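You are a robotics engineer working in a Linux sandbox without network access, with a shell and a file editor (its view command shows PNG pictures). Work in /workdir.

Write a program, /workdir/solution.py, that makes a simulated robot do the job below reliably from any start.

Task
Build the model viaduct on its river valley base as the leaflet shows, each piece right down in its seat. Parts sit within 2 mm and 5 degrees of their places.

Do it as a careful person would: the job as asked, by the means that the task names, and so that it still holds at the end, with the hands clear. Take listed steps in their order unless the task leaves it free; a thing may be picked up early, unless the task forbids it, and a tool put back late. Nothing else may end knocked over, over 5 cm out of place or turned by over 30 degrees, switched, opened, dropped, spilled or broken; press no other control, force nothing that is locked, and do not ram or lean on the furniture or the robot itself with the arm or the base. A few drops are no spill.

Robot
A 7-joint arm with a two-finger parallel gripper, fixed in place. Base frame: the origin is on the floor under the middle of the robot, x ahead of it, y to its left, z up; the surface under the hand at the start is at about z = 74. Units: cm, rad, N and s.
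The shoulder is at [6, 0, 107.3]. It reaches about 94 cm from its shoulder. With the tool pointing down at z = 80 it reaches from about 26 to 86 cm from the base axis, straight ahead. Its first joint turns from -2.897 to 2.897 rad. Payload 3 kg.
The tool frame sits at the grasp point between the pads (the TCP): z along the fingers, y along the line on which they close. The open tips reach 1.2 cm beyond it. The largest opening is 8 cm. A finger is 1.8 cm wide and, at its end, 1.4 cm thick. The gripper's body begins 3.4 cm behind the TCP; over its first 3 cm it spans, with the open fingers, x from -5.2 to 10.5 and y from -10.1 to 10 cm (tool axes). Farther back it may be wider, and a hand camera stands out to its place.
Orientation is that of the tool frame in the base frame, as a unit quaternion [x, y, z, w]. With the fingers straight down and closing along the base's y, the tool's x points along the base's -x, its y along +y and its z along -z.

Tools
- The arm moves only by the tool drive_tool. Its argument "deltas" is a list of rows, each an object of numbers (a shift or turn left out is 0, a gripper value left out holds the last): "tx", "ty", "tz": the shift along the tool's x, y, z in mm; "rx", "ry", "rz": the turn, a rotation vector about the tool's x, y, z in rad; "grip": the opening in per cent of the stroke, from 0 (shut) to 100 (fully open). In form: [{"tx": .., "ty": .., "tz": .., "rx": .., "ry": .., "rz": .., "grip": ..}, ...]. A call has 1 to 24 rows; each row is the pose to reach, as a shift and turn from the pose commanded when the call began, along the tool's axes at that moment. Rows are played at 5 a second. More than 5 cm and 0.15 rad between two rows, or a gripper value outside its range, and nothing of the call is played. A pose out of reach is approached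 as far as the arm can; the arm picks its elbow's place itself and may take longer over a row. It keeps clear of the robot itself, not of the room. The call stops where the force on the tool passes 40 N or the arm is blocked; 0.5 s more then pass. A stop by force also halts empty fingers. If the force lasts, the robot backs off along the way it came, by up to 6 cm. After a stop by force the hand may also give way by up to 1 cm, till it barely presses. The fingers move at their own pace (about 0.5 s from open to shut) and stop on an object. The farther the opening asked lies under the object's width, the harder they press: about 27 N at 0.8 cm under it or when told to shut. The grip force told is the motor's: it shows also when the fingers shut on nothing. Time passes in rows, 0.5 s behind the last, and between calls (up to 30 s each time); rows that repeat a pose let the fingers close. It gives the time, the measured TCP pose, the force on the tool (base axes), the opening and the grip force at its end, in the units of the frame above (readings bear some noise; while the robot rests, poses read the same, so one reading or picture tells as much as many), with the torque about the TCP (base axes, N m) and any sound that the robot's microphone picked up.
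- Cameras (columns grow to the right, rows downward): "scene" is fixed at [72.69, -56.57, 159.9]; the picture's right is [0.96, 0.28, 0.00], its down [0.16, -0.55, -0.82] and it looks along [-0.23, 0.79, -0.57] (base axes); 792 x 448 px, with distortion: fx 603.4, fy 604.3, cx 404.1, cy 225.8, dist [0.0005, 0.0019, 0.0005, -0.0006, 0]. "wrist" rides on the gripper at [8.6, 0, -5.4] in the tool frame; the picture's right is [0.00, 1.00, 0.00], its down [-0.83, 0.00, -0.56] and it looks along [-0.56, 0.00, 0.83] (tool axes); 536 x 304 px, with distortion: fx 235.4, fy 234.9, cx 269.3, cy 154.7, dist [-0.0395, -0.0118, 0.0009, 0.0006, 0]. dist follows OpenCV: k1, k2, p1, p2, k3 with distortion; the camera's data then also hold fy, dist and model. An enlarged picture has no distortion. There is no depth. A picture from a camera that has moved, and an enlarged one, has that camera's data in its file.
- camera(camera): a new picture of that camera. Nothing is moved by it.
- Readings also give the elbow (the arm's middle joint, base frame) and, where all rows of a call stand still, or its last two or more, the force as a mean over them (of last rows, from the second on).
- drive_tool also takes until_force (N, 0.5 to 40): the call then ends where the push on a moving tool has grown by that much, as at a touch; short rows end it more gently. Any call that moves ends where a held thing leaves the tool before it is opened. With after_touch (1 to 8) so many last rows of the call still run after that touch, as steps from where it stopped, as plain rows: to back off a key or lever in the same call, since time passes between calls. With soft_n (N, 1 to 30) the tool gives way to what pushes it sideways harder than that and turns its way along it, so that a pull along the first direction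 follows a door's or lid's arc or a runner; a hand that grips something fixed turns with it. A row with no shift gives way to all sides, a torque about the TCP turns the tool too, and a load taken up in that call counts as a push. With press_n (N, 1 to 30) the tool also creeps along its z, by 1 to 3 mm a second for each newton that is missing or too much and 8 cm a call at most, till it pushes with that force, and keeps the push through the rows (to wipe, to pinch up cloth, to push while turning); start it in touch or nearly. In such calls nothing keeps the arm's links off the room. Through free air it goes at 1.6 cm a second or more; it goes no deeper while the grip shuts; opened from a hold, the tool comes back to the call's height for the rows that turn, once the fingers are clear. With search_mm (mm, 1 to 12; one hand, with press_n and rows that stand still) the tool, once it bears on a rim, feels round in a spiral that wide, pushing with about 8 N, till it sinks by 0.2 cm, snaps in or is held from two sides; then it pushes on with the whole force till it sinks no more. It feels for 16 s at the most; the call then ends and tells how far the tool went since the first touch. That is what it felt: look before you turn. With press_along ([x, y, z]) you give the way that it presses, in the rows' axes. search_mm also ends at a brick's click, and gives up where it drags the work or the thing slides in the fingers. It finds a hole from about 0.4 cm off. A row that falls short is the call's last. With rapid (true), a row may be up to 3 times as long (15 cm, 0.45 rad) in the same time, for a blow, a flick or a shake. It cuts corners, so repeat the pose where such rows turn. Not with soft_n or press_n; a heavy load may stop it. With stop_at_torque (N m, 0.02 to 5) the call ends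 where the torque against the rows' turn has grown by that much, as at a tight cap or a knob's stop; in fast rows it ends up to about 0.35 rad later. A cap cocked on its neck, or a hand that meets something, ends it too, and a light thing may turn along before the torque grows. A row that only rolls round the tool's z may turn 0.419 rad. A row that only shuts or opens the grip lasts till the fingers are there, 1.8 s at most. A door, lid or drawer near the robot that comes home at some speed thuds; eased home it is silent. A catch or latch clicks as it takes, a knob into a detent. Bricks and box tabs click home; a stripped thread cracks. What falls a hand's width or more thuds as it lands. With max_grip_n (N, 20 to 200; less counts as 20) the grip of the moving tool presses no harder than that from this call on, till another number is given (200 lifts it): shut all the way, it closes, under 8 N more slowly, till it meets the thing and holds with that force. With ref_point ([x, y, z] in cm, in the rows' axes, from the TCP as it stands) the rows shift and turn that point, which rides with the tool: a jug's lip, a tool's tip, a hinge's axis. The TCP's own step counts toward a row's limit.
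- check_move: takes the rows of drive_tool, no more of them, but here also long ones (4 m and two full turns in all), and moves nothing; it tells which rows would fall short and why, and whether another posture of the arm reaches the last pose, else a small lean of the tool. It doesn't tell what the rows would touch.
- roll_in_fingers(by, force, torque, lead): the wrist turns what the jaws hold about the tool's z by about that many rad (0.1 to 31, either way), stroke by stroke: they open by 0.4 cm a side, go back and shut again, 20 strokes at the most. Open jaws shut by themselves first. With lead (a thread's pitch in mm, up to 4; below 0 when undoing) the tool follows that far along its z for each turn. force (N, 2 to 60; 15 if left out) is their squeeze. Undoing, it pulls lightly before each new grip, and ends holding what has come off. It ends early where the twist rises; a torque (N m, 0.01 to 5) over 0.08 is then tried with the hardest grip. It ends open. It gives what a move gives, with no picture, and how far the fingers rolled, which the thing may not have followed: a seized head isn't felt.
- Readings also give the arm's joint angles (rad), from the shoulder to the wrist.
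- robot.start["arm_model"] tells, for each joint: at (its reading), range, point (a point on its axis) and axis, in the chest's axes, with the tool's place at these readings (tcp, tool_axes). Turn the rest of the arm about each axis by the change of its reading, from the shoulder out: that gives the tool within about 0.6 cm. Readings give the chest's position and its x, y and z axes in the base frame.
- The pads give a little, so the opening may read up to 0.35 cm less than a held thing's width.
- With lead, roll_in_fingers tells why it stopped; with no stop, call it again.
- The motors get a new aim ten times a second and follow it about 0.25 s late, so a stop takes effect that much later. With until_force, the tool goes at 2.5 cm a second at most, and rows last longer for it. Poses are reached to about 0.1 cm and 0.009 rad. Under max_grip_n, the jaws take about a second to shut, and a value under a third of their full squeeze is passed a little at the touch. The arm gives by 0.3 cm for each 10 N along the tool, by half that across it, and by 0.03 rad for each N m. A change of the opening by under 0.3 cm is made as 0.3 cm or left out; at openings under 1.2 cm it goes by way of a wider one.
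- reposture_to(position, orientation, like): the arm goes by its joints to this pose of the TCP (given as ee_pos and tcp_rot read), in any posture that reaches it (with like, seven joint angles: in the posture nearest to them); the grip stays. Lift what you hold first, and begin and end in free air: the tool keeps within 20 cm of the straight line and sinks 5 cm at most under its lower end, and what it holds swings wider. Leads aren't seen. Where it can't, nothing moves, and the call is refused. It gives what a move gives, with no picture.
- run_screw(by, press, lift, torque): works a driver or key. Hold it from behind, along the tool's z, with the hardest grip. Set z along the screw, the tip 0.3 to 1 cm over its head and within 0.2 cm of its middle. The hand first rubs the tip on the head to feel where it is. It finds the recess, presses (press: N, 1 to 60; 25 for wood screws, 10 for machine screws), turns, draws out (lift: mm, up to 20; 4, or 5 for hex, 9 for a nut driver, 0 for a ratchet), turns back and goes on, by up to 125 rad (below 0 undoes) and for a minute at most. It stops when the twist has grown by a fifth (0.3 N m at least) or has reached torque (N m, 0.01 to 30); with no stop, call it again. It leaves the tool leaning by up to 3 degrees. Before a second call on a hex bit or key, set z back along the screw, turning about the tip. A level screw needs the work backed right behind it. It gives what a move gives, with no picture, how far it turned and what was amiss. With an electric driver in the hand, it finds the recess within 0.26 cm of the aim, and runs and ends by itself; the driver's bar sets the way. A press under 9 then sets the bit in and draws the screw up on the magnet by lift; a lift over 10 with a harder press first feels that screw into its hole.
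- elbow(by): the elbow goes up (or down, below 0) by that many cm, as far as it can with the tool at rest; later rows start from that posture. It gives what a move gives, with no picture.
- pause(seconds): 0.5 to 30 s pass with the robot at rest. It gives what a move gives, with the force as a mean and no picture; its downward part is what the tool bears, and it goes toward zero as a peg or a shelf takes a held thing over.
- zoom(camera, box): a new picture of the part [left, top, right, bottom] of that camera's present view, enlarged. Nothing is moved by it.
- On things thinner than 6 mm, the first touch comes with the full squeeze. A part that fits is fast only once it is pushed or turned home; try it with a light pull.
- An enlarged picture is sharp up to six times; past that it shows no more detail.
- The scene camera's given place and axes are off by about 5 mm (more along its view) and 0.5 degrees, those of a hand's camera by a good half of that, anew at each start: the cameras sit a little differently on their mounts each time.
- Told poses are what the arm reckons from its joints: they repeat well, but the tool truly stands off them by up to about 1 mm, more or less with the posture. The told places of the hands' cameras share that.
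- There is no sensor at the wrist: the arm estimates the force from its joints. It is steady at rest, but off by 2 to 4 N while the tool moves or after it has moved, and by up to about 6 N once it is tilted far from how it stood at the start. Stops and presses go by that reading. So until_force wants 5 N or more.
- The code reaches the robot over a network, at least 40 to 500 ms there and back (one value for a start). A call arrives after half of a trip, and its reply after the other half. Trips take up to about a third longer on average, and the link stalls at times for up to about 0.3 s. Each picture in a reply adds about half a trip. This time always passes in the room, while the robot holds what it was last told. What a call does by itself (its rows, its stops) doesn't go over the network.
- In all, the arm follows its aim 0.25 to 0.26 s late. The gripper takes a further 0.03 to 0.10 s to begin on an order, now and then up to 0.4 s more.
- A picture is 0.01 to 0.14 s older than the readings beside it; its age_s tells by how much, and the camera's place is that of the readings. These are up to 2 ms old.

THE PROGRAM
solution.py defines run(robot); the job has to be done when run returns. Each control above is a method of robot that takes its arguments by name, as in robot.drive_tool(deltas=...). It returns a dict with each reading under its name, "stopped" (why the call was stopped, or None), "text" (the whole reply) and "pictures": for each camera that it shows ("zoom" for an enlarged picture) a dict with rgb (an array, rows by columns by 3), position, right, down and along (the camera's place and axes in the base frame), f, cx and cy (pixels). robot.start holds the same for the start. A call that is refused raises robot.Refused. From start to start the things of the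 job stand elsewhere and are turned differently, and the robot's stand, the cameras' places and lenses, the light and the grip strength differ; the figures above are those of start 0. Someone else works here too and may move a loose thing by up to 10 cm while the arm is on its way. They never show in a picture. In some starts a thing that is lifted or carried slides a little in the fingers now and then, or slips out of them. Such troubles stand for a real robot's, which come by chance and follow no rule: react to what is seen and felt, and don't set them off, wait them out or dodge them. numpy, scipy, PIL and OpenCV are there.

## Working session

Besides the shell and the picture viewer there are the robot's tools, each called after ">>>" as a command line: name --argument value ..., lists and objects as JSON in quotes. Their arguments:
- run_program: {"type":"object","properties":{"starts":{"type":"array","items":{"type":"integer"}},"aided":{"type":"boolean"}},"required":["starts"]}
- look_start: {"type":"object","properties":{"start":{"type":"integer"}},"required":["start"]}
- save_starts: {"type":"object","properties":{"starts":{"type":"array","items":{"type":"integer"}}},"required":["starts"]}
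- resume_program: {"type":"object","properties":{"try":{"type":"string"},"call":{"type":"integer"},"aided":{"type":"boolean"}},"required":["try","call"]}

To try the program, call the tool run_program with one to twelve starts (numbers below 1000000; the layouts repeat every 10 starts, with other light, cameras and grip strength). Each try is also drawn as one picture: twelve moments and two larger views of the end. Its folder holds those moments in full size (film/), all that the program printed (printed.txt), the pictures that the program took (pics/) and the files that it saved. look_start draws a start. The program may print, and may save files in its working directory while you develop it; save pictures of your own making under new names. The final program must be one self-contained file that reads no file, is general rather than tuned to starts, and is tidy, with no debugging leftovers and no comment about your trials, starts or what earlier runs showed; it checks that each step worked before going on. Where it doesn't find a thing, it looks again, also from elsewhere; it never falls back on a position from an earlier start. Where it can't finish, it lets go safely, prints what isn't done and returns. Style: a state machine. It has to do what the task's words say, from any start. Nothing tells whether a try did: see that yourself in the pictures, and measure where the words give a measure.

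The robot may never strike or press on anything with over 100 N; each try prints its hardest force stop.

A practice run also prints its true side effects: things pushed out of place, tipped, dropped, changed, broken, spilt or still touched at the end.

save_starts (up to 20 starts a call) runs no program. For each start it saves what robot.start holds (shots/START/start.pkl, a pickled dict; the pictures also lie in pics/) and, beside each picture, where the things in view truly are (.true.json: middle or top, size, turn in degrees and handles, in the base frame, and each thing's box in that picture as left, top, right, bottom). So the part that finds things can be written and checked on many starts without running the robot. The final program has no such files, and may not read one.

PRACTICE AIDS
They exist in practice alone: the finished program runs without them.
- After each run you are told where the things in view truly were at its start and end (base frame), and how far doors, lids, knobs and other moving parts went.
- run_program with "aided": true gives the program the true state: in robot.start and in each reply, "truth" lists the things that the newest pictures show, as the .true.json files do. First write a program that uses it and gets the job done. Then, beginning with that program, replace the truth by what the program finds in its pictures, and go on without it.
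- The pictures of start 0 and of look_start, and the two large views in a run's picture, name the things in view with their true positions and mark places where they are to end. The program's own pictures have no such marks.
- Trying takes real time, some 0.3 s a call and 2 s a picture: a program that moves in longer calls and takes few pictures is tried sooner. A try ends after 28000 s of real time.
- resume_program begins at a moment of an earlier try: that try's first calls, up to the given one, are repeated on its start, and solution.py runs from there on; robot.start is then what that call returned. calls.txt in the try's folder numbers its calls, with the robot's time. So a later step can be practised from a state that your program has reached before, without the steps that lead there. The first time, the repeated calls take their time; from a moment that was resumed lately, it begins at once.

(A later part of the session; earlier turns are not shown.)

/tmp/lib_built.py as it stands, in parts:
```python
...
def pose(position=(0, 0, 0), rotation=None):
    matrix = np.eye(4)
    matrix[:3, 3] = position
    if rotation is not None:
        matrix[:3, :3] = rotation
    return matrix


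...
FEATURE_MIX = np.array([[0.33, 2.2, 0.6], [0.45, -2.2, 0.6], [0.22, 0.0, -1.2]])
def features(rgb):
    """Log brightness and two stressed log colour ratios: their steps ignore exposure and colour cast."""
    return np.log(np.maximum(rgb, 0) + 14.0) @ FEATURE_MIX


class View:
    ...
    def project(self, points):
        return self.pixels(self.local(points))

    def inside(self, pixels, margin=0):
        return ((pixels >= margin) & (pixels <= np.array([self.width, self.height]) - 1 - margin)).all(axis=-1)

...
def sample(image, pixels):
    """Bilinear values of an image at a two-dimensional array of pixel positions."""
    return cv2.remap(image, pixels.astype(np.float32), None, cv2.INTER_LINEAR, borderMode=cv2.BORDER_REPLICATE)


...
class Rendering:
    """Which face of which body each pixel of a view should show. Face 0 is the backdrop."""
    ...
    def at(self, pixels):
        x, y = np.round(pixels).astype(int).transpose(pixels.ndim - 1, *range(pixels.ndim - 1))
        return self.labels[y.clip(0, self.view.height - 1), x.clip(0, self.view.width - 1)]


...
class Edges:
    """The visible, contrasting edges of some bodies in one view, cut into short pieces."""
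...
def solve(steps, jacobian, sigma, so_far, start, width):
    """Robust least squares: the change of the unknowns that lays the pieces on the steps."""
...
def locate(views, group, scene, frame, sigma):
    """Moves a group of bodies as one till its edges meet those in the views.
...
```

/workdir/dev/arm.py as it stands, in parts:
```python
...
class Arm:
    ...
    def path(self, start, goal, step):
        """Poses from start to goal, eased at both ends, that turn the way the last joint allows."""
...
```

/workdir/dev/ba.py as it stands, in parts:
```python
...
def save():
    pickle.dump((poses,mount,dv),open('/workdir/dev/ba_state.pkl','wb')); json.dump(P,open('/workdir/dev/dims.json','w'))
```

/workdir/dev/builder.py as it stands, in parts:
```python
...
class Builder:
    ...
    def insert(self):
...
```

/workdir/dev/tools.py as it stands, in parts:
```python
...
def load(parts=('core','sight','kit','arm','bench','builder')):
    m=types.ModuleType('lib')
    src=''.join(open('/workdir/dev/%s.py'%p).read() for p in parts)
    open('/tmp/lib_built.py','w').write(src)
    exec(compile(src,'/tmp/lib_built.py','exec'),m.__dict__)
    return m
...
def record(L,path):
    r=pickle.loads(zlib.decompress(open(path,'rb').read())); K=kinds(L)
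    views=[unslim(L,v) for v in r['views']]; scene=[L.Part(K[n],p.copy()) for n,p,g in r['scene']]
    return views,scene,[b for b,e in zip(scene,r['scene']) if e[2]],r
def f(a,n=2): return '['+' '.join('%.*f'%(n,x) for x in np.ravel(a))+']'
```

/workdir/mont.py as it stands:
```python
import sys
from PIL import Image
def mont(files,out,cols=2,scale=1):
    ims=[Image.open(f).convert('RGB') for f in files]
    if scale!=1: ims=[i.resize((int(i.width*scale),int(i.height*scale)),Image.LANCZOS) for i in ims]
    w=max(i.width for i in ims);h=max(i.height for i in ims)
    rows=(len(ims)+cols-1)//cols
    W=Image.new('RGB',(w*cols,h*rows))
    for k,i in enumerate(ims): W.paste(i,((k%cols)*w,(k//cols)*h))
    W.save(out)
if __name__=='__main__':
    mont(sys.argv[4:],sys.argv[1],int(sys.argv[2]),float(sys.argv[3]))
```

View /workdir/runs/011_start3/film.png

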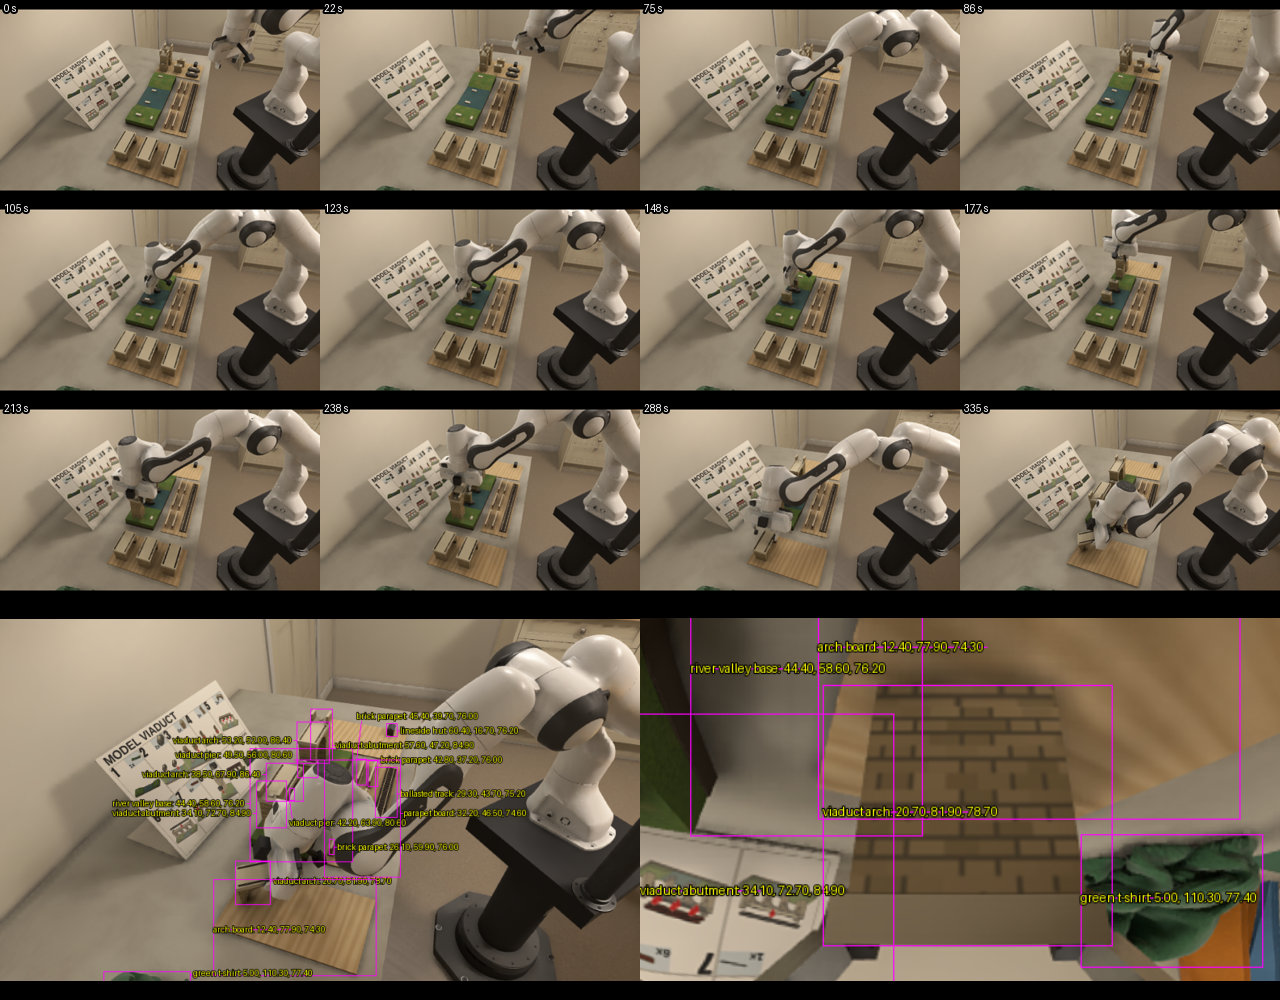

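```bash
cd /workdir/runs/011_start3/dbg; grep calibrate ../log.txt ../../011_start6/log.txt; python3 /workdir/mont.py /tmp/o.jpg 2 0.95 040.jpg 041.jpg 042.jpg 043.jpg 045.jpg 046.jpg 056.jpg 057.jpg 063.jpg 071.jpg
```

```text
../log.txt:   calibrate [-0.045 0.108 0.106] [0.0028 -0.0039 -0.0071] rise -0.045 (0.2s)
../log.txt:   calibrate [0.022 0.022 0.108] [0.0009 -0.0061 -0.0070] rise 0.007 (0.9s)
../../011_start6/log.txt:   calibrate [0.024 -0.086 -0.118] [0.0014 -0.0026 -0.0009] rise -0.055 (0.2s)
../../011_start6/log.txt:   calibrate [0.052 -0.130 -0.101] [0.0005 -0.0035 -0.0013] rise -0.012 (0.8s)
```

View /tmp/o.jpg

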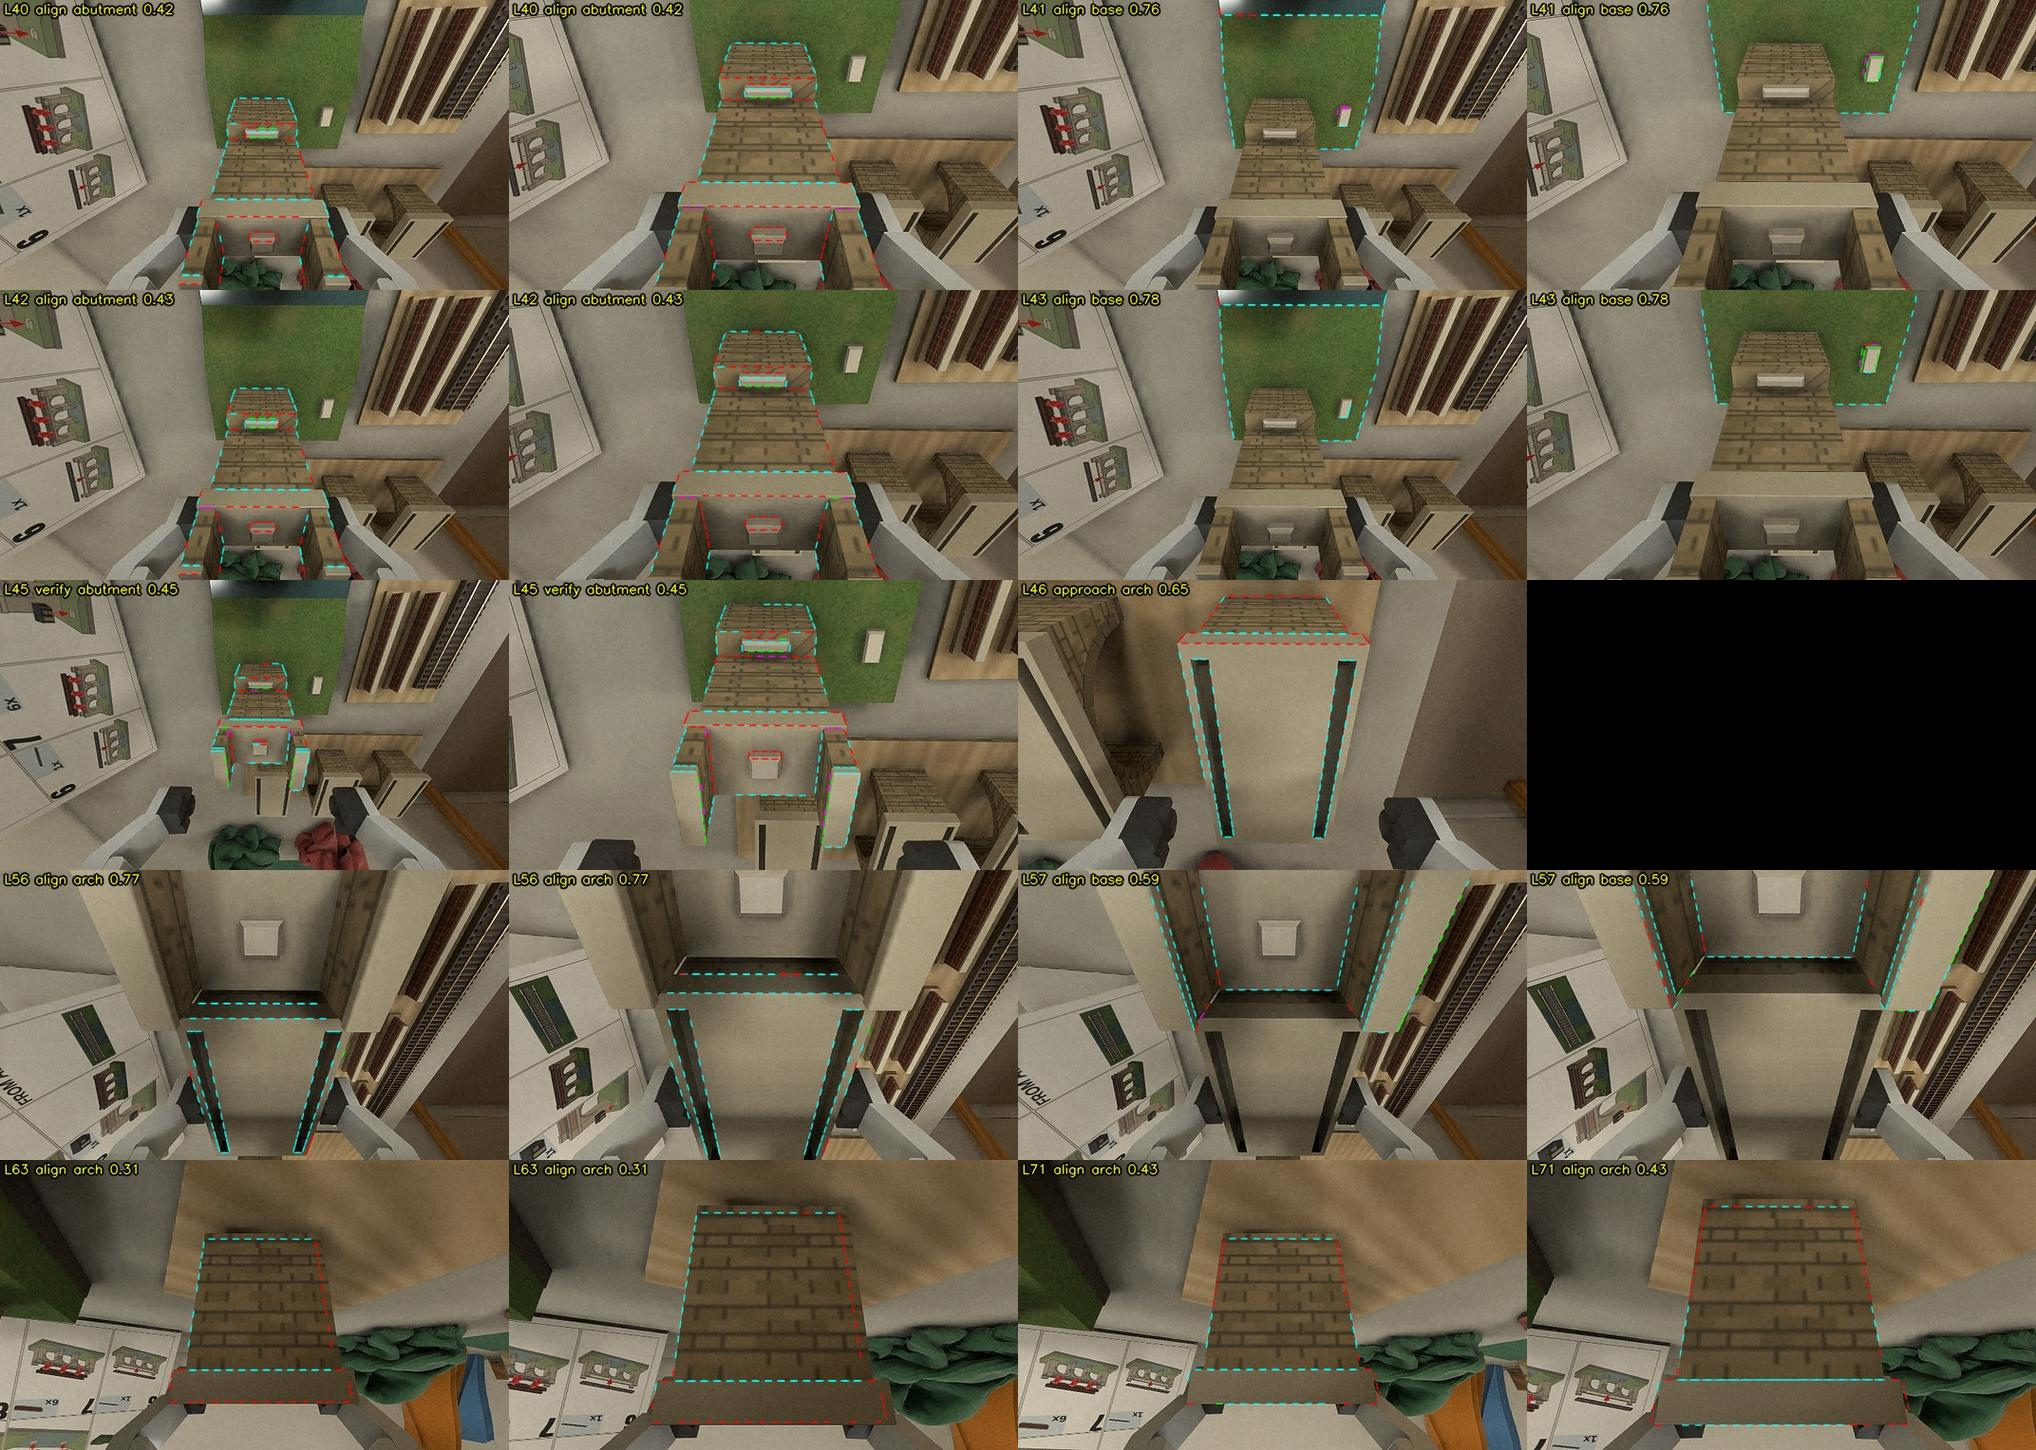

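```bash
cd /workdir; cat > /tmp/t5.py <<'EOF'
import sys,time,pickle,json,glob; sys.path.insert(0,'/workdir/dev')
from tools import *
L=load(); rows=[]
for ri,run in enumerate(sys.argv[1:]):
    fs=sorted(glob.glob(f'/workdir/runs/{run}/dbg/[0-9][0-9][0-9].pkl'))
    for fn in fs[1:]:
        views,scene,group,r=record(L,fn)
        if r['q']<.4 or (group[0].kind.name=='arch' and abs(views[0].pose[2,2])<.6): continue
        L.locate(views,group,scene,r['frame'],r['sigma'])
        for v in views:
            R=L.Rendering(v,scene); E=L.Edges(R,[b for b in scene if np.linalg.norm(b.middle-v.pose[:3,3])<30])
            if not len(E.points): continue
            px=v.project(E.points); Fimg=L.features(cv2.GaussianBlur(v.rgb,(0,0),1))
            side=[]
            for s in(-1,1):
                labs=np.array([R.at(px+s*g*E.normal) for g in (2,4,6,8)])
                ok=(R.materials[labs]==R.materials[labs[0]]).all(0)&(np.abs(R.normals[labs]-R.normals[labs[0]]).max((0,2))<.05)
                val=np.mean([L.sample(Fimg,E.samples+s*g*E.normal[:,None]).mean(1) for g in (3,4.5,6)],axis=0)
                side.append((labs[0],ok,val))
            ray=(E.points-v.pose[:3,3]); ray/=np.linalg.norm(ray,axis=1,keepdims=True)
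            ok=side[0][1]&side[1][1]&v.inside(px,10)
            for i in np.flatnonzero(ok):
                a,b=side[0][0][i],side[1][0][i]
                rows.append((ri,R.materials[a],R.materials[b],*R.normals[a],*R.normals[b],*ray[i],*v.pose[:3,2],*(side[1][2][i]-side[0][2][i]),*(R.features[b]-R.features[a]),*side[0][2][i],*side[1][2][i]))
np.save('/tmp/steps.npy',np.array(rows)); print(len(rows))
EOF
python3 /tmp/t5.py 011_start3 011_start6 008_start6
cat > /tmp/t6.py <<'EOF'
import sys; sys.path.insert(0,'/workdir/dev')
from tools import *
L=load(); D=np.load('/tmp/steps.npy'); M=L.MATERIALS
run,ma,mb=D[:,0].astype(int),D[:,1].astype(int),D[:,2].astype(int); na,nb,ray,ax,seen,exp=[D[:,3+3*k:6+3*k] for k in range(6)]
print('old rms',(seen-exp).std(0))
def basis(n): return np.c_[n[:,2],np.clip(-(n*ray).sum(1),0,1),np.clip(-(n*ax).sum(1),0,1)]
for sel,name in [(run>=0,'all')]+[(run==r,'run%d'%r) for r in np.unique(run)]:
    A=np.zeros((len(D),len(M))); A[np.arange(len(D)),mb]+=1; A[np.arange(len(D)),ma]-=1
    alb=L.features(L.ALBEDO); y=seen-A@alb
    X=np.c_[A,basis(nb)-basis(na)][sel]; y=y[sel]
    w=np.ones(len(X))
    for _ in range(6):
        c=np.linalg.solve(X.T*w@X+np.eye(X.shape[1])*2,X.T*w@y); res=y-X@c; w=1/(1+(np.linalg.norm(res,axis=1)/.3)**2)
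    print(name,len(X),'shading nz,view,axis',f(c[-3:]),'res',f(res.std(0)),'mad',f(1.48*np.median(np.abs(res),0)))
    if name=='all':
        for i,m in enumerate(M):
            n=((ma==i)|(mb==i)).sum()
            if n>30: print('  ',m,n,f(c[i]),np.round(np.exp(np.linalg.solve(L.FEATURE_MIX.T,alb[i]+c[i]))-14),'res',f(res[(ma==i)|(mb==i)].std(0)))
        same=ma==mb; print('  same mat: seen',f(seen[same].std(0)),'res',f(res[same].std(0)), 'sign ok',np.mean(np.sign(seen[same,0])==np.sign((X@c)[same,0])))
EOF
python3 /tmp/t6.py
```

```text
25017
old rms [0.28064696 0.11158188 0.09731445]
all 25017 shading nz,view,axis [0.02 -0.06 -0.07 -0.01 -0.02 -0.01 0.51 0.06 0.03] res [0.23 0.10 0.05] mad [0.15 0.07 0.05]
   pale 7294 [-0.06 0.02 0.05] [202. 176. 132.] res [0.27 0.05 0.05]
   stone 5283 [0.00 -0.04 -0.08] [154. 126.  83.] res [0.26 0.08 0.05]
   granite 4795 [0.06 -0.02 -0.00] [111.  97.  77.] res [0.27 0.10 0.05]
   slate 54 [-0.16 0.09 0.09] [81. 71. 60.] res [0.21 0.08 0.06]
   timber 92 [0.14 0.01 -0.04] [105.  80.  53.] res [0.28 0.07 0.04]
   brick 413 [0.01 -0.11 -0.08] [120.  74.  49.] res [0.21 0.11 0.05]
   grass 9349 [-0.05 0.07 -0.04] [103. 110.  52.] res [0.17 0.12 0.06]
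   water 9364 [-0.10 0.08 0.08] [79. 92. 77.] res [0.21 0.13 0.06]
   wood 2096 [-0.03 -0.04 -0.06] [181. 144.  96.] res [0.25 0.07 0.05]
   table 6025 [-0.09 0.07 0.04] [160. 139. 112.] res [0.21 0.10 0.04]
   slot 1034 [0.06 -0.08 -0.03] [79. 68. 49.] res [0.22 0.04 0.06]
   rubber 649 [0.28 -0.03 0.06] [69. 62. 50.] res [0.35 0.06 0.07]
   metal 139 [0.05 0.06 0.04] [205. 183. 154.] res [0.43 0.15 0.08]
  same mat: seen [0.39 0.06 0.06] res [0.25 0.05 0.04] sign ok 0.8333820520315697
run0 12625 shading nz,view,axis [0.08 -0.05 -0.07 -0.06 -0.01 -0.00 0.36 0.03 0.03] res [0.24 0.10 0.05] mad [0.15 0.06 0.04]
run1 7585 shading nz,view,axis [-0.02 -0.07 -0.07 0.04 -0.03 -0.02 0.57 0.09 0.04] res [0.23 0.10 0.05] mad [0.15 0.08 0.04]
run2 4807 shading nz,view,axis [-0.11 -0.08 -0.05 0.01 -0.03 0.01 0.77 0.10 -0.00] res [0.21 0.10 0.05] mad [0.16 0.09 0.05]
```

```bash
cd /workdir; ls; ls dev runs; wc -l dev/*.py; cat dev/build.sh; cat dev/core.py
```

```text
__pycache__
dev
mont.py
pics
runs
shots
solution.py
start0
dev:
__pycache__
arm.py
ba.py
ba_state.pkl
bench.py
build.sh
builder.py
cfg.json
core.py
core_ba.py
devhook.py
dims.json
kit.py
lg.py
mv.py
ortho.py
pmodel.py
sight.py
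tools.py
trailer.py

runs:
002_start0
003_start6
004_start6
005_start6
006_start6
007_start6
008_start6
009_start16
009_start6
010_start6
011_start3
011_start6
  169 dev/arm.py
   57 dev/ba.py
  140 dev/bench.py
  283 dev/builder.py
  265 dev/core.py
  317 dev/core_ba.py
   97 dev/devhook.py
  151 dev/kit.py
   12 dev/lg.py
   28 dev/mv.py
   13 dev/ortho.py
   74 dev/pmodel.py
  277 dev/sight.py
   41 dev/tools.py
    7 dev/trailer.py
 1931 total
#!/bin/sh
# build.sh dev|final
cd /workdir/dev
cat core.py sight.py kit.py arm.py bench.py builder.py > ../solution.py
[ "$1" = final ] || cat trailer.py >> ../solution.py
python3 -m py_compile ../solution.py && wc -l ../solution.py
from collections import Counter
from functools import lru_cache
from itertools import islice, product

import numpy as np
import cv2
from scipy.linalg import eigh
from scipy.ndimage import gaussian_filter1d, grey_dilation
from scipy.spatial import ConvexHull
from scipy.spatial.transform import Rotation

# ---------------------------------------------------------------- rigid motions

UP = np.array([0.0, 0.0, 1.0])


def pose(position=(0, 0, 0), rotation=None):
    matrix = np.eye(4)
    matrix[:3, 3] = position
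    if rotation is not None:
        matrix[:3, :3] = rotation
    return matrix


def turn(vector):
    return Rotation.from_rotvec(vector).as_matrix()


def turn_vector(rotation):
    return Rotation.from_matrix(rotation).as_rotvec()


def flat_pose(x, y, z, yaw=0.0):
    return pose((x, y, z), turn(UP * yaw))


def inverse(matrix):
    return pose(-matrix[:3, :3].T @ matrix[:3, 3], matrix[:3, :3].T)


def apply(matrix, points):
    return np.asarray(points, float) @ matrix[:3, :3].T + matrix[:3, 3]


def twist_pose(twist):
    return pose(twist[:3], turn(twist[3:]))


def pose_twist(matrix):
    return np.r_[matrix[:3, 3], turn_vector(matrix[:3, :3])]


def yaw_of(matrix):
    return np.arctan2(matrix[1, 0], matrix[0, 0])


def offset(first, second, points=((0, 0, 0), (5, 0, 0), (0, 5, 0)), axes=3):
    """How far apart two poses put the same points, at most. With two axes, height does not count."""
    return np.linalg.norm((apply(first, points) - apply(second, points))[:, :axes], axis=1).max()


def unit(vector):
    return np.asarray(vector, float) / max(np.linalg.norm(vector), 1e-9)


# ---------------------------------------------------------------- shapes

COLOURS = {
    "pale": (212, 186, 146), "stone": (158, 126, 78), "granite": (104, 90, 72), "slate": (93, 86, 77),
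    "timber": (90, 68, 42), "door": (265, 222, 156), "glass": (205, 200, 168), "brick": (124, 72, 45),
    "grass": (108, 120, 54), "water": (85, 104, 92), "soil": (70, 54, 38), "wood": (192, 150, 96),
    "table": (172, 156, 128), "ballast": (86, 68, 50), "rail": (230, 200, 148),
    "slot": (76, 62, 44), "rubber": (48, 42, 36), "metal": (190, 175, 150),
}
MATERIALS = list(COLOURS)
ALBEDO = np.array([COLOURS[name] for name in MATERIALS], float)


class Shape:
    """A union of convex solids, each given as (corner points, material)."""

    def __init__(self, solids):
        self.points = np.vstack([points for points, _ in solids])
        self.faces, normals, materials, edges, buried, first = [], [], [], [], [], 0
        self.bounds = [ConvexHull(points).equations for points, _ in solids]
        for (points, material), planes in zip(solids, self.bounds):
            owners = {}
            for index in np.unique(np.round(planes, 4) + 0.0, axis=0, return_index=True)[1]:
                normal, offset = planes[index, :3], planes[index, 3]
                ring = np.flatnonzero(np.abs(points @ normal + offset) < 1e-4)
                spokes = points[ring] - points[ring].mean(axis=0)
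                ring = ring[np.argsort(np.arctan2(np.cross(spokes[0], spokes) @ normal, spokes @ spokes[0]))] + first
                for ends in zip(ring, np.roll(ring, 1)):
                    owners.setdefault(tuple(sorted(ends)), []).append(len(self.faces))
                skin = self.points[ring] * 0.99 + self.points[ring].mean(axis=0) * 0.01 + normal * 1e-3
                buried.append(any((skin @ other[:, :3].T + other[:, 3] < 1e-4).all() for other in self.bounds))
                self.faces.append(ring)
                normals.append(normal)
                materials.append(MATERIALS.index(material))
            edges += [ends + tuple(faces) for ends, faces in owners.items() if len(faces) == 2]
            first += len(points)
        self.normals, self.materials, self.edges = np.array(normals), np.array(materials), np.array(edges)
        self.exposed = ~np.array(buried)
        self.edges = self.edges[self.exposed[self.edges[:, 2:]].any(axis=1)]
        self.anchors = np.array([ring[0] for ring in self.faces])
        self.low, self.high = self.points.min(axis=0), self.points.max(axis=0)
        self.centre = (self.low + self.high) / 2
        self.hull = self.points[ConvexHull(self.points).vertices]
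        self.radius = np.linalg.norm(self.hull - self.centre, axis=1).max()

    def skin(self, spacing):
        """Points that cover the outer faces."""
        points = []
        for face in np.flatnonzero(self.exposed):
            ring = self.points[self.faces[face]]
            for b, c in zip(ring[1:], ring[2:]):
                count = int(np.linalg.norm([b - ring[0], c - ring[0], c - b], axis=1).max() / spacing) + 1
                i, j = np.tril_indices(count + 1)
                points.append(ring[0] + np.outer(i - j, b - ring[0]) / count + np.outer(j, c - ring[0]) / count)
        points = np.vstack([self.hull] + points)
        kept = np.unique(np.round(points / spacing), axis=0, return_index=True)[1]
        return np.vstack([self.hull, points[kept]])


class Body:
    def __init__(self, shape, place):
        self.shape, self.pose = shape, place

    @property
    def middle(self):
        return apply(self.pose, self.shape.centre)

    @property
    def corners(self):
        return apply(self.pose, self.shape.hull)

    def distance(self, points, limit=4.0):
        """How far points lie outside the body (negative inside), up to the limit."""
        local = apply(inverse(self.pose), points)
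        result = np.full(len(local), limit)
        near = np.flatnonzero(((local > self.shape.low - limit) & (local < self.shape.high + limit)).all(axis=1))
        for planes in self.shape.bounds if len(near) else ():
            result[near] = np.minimum(result[near], (local[near] @ planes[:, :3].T + planes[:, 3]).max(axis=1))
        return result


def loft(*levels):
    """Corners of stacked rectangles, each (middle x, middle y, length, width, z)."""
    return np.array([(x + i * dx / 2, y + j * dy / 2, z)
                     for x, y, dx, dy, z in levels for i in (-1, 1) for j in (-1, 1)], float)


def block(x, y, dx, dy, bottom, top):
    return loft((x, y, dx, dy, bottom), (x, y, dx, dy, top))


def peg(x, y, dx, dy, bottom, height, bevel):
    top = bottom + height
    return loft((x, y, dx, dy, bottom), (x, y, dx, dy, top - bevel), (x, y, dx - 2 * bevel, dy - 2 * bevel, top))


def extrude(outline, axis, start, end):
    return np.array([np.insert(np.array(corner, float), axis, level) for corner in outline for level in (start, end)])


# ---------------------------------------------------------------- pictures

GAMMA = 2.2
FEATURE_MIX = np.array([[0.33, 2.2, 0.6], [0.45, -2.2, 0.6], [0.22, 0.0, -1.2]])


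def features(rgb):
    """Log brightness and two stressed log colour ratios: their steps ignore exposure and colour cast."""
    return np.log(np.maximum(rgb, 0) + 14.0) @ FEATURE_MIX


class View:
    """An undistorted picture and its camera. `screens` are the fingers, where they hide part of it."""

    def __init__(self, rgb, focal, centre, camera):
        self.rgb = rgb.astype(np.float32)
        self.height, self.width = rgb.shape[:2]
        self.f, self.centre, self.pose = focal, np.array(centre, float), camera
        self.screens = []

    def local(self, points):
        return (points - self.pose[:3, 3]) @ self.pose[:3, :3]

    def pixels(self, local):
        return local[..., :2] / np.maximum(local[..., 2:], 0.5) * self.f + self.centre

    def project(self, points):
        return self.pixels(self.local(points))

    def inside(self, pixels, margin=0):
        return ((pixels >= margin) & (pixels <= np.array([self.width, self.height]) - 1 - margin)).all(axis=-1)

    def rays(self, pixels):
        return np.concatenate([(pixels - self.centre) / self.f, np.ones_like(pixels[..., :1])], axis=-1)


def sample(image, pixels):
    """Bilinear values of an image at a two-dimensional array of pixel positions."""
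    return cv2.remap(image, pixels.astype(np.float32), None, cv2.INTER_LINEAR, borderMode=cv2.BORDER_REPLICATE)


def clip_near(polygon, near=1.0):
    kept = []
    for a, b in zip(polygon, np.roll(polygon, -1, axis=0)):
        if a[2] >= near:
            kept.append(a)
        if (a[2] >= near) != (b[2] >= near):
            kept.append(a + (b - a) * (near - a[2]) / (b[2] - a[2]))
    return np.array(kept)


class Rendering:
    """Which face of which body each pixel of a view should show. Face 0 is the backdrop."""

    def __init__(self, view, bodies, backdrop="table"):
        self.view = view
        self.labels = np.zeros((view.height, view.width), np.int32)
        nearness = np.zeros(self.labels.shape, np.float32)
        across = ((np.arange(view.width) - view.centre[0]) / view.f).astype(np.float32)
        down = ((np.arange(view.height) - view.centre[1]) / view.f).astype(np.float32)[:, None]
        planes, normals, materials = [np.zeros((1, 3))], [UP[None]], [[MATERIALS.index(backdrop)]]
        self.first, count = {}, 1
        size = np.array([view.width, view.height])
        for body in list(bodies) + view.screens:
            shape = body.shape
            local = view.local(apply(body.pose, shape.points))
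            pixels = view.pixels(local)
            normal = shape.normals @ body.pose[:3, :3].T
            facing = normal @ view.pose[:3, :3]
            offset = np.einsum("ij,ij->i", facing, local[shape.anchors])
            plane = facing / np.where(np.abs(offset) < 1e-6, 1e-6, offset)[:, None]
            in_view = local[:, 2].max() > 1 and (pixels.max(axis=0) >= 0).all() and (pixels.min(axis=0) < size).all()
            for face in np.flatnonzero(shape.exposed & (offset < -0.05)) if in_view else ():
                ring = shape.faces[face]
                if local[ring, 2].max() <= 1:
                    continue
                outline = pixels[ring] if local[ring, 2].min() >= 1 else view.pixels(clip_near(local[ring]))
                x0, y0 = np.maximum(outline.min(axis=0), 0).astype(int)
                x1, y1 = np.minimum(outline.max(axis=0) + 2, size).astype(int)
                if x1 <= x0 or y1 <= y0:
                    continue
                mask = np.zeros((y1 - y0, x1 - x0), np.uint8)
                cv2.fillConvexPoly(mask, np.round((outline - (x0, y0)) * 16).astype(np.int32), 1, cv2.LINE_8, 4)
                a, b, c = plane[face].astype(np.float32)
                depth = np.minimum(a * across[x0:x1] + b * down[y0:y1] + c, 1 / max(local[ring, 2].min(), 1))
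                nearer = (mask > 0) & (depth > nearness[y0:y1, x0:x1])
                nearness[y0:y1, x0:x1][nearer] = depth[nearer]
                self.labels[y0:y1, x0:x1][nearer] = count + face
            self.first[body] = count
            count += len(shape.faces)
            planes.append(plane)
            normals.append(normal)
            materials.append(shape.materials)
        self.planes, self.normals, self.materials = np.vstack(planes), np.vstack(normals), np.concatenate(materials)
        self.colours = ALBEDO[self.materials] * (0.63 + 0.37 * self.normals[:, 2:]).clip(0.45, 1)
        self.features = features(self.colours)

    def at(self, pixels):
        x, y = np.round(pixels).astype(int).transpose(pixels.ndim - 1, *range(pixels.ndim - 1))
        return self.labels[y.clip(0, self.view.height - 1), x.clip(0, self.view.width - 1)]
```

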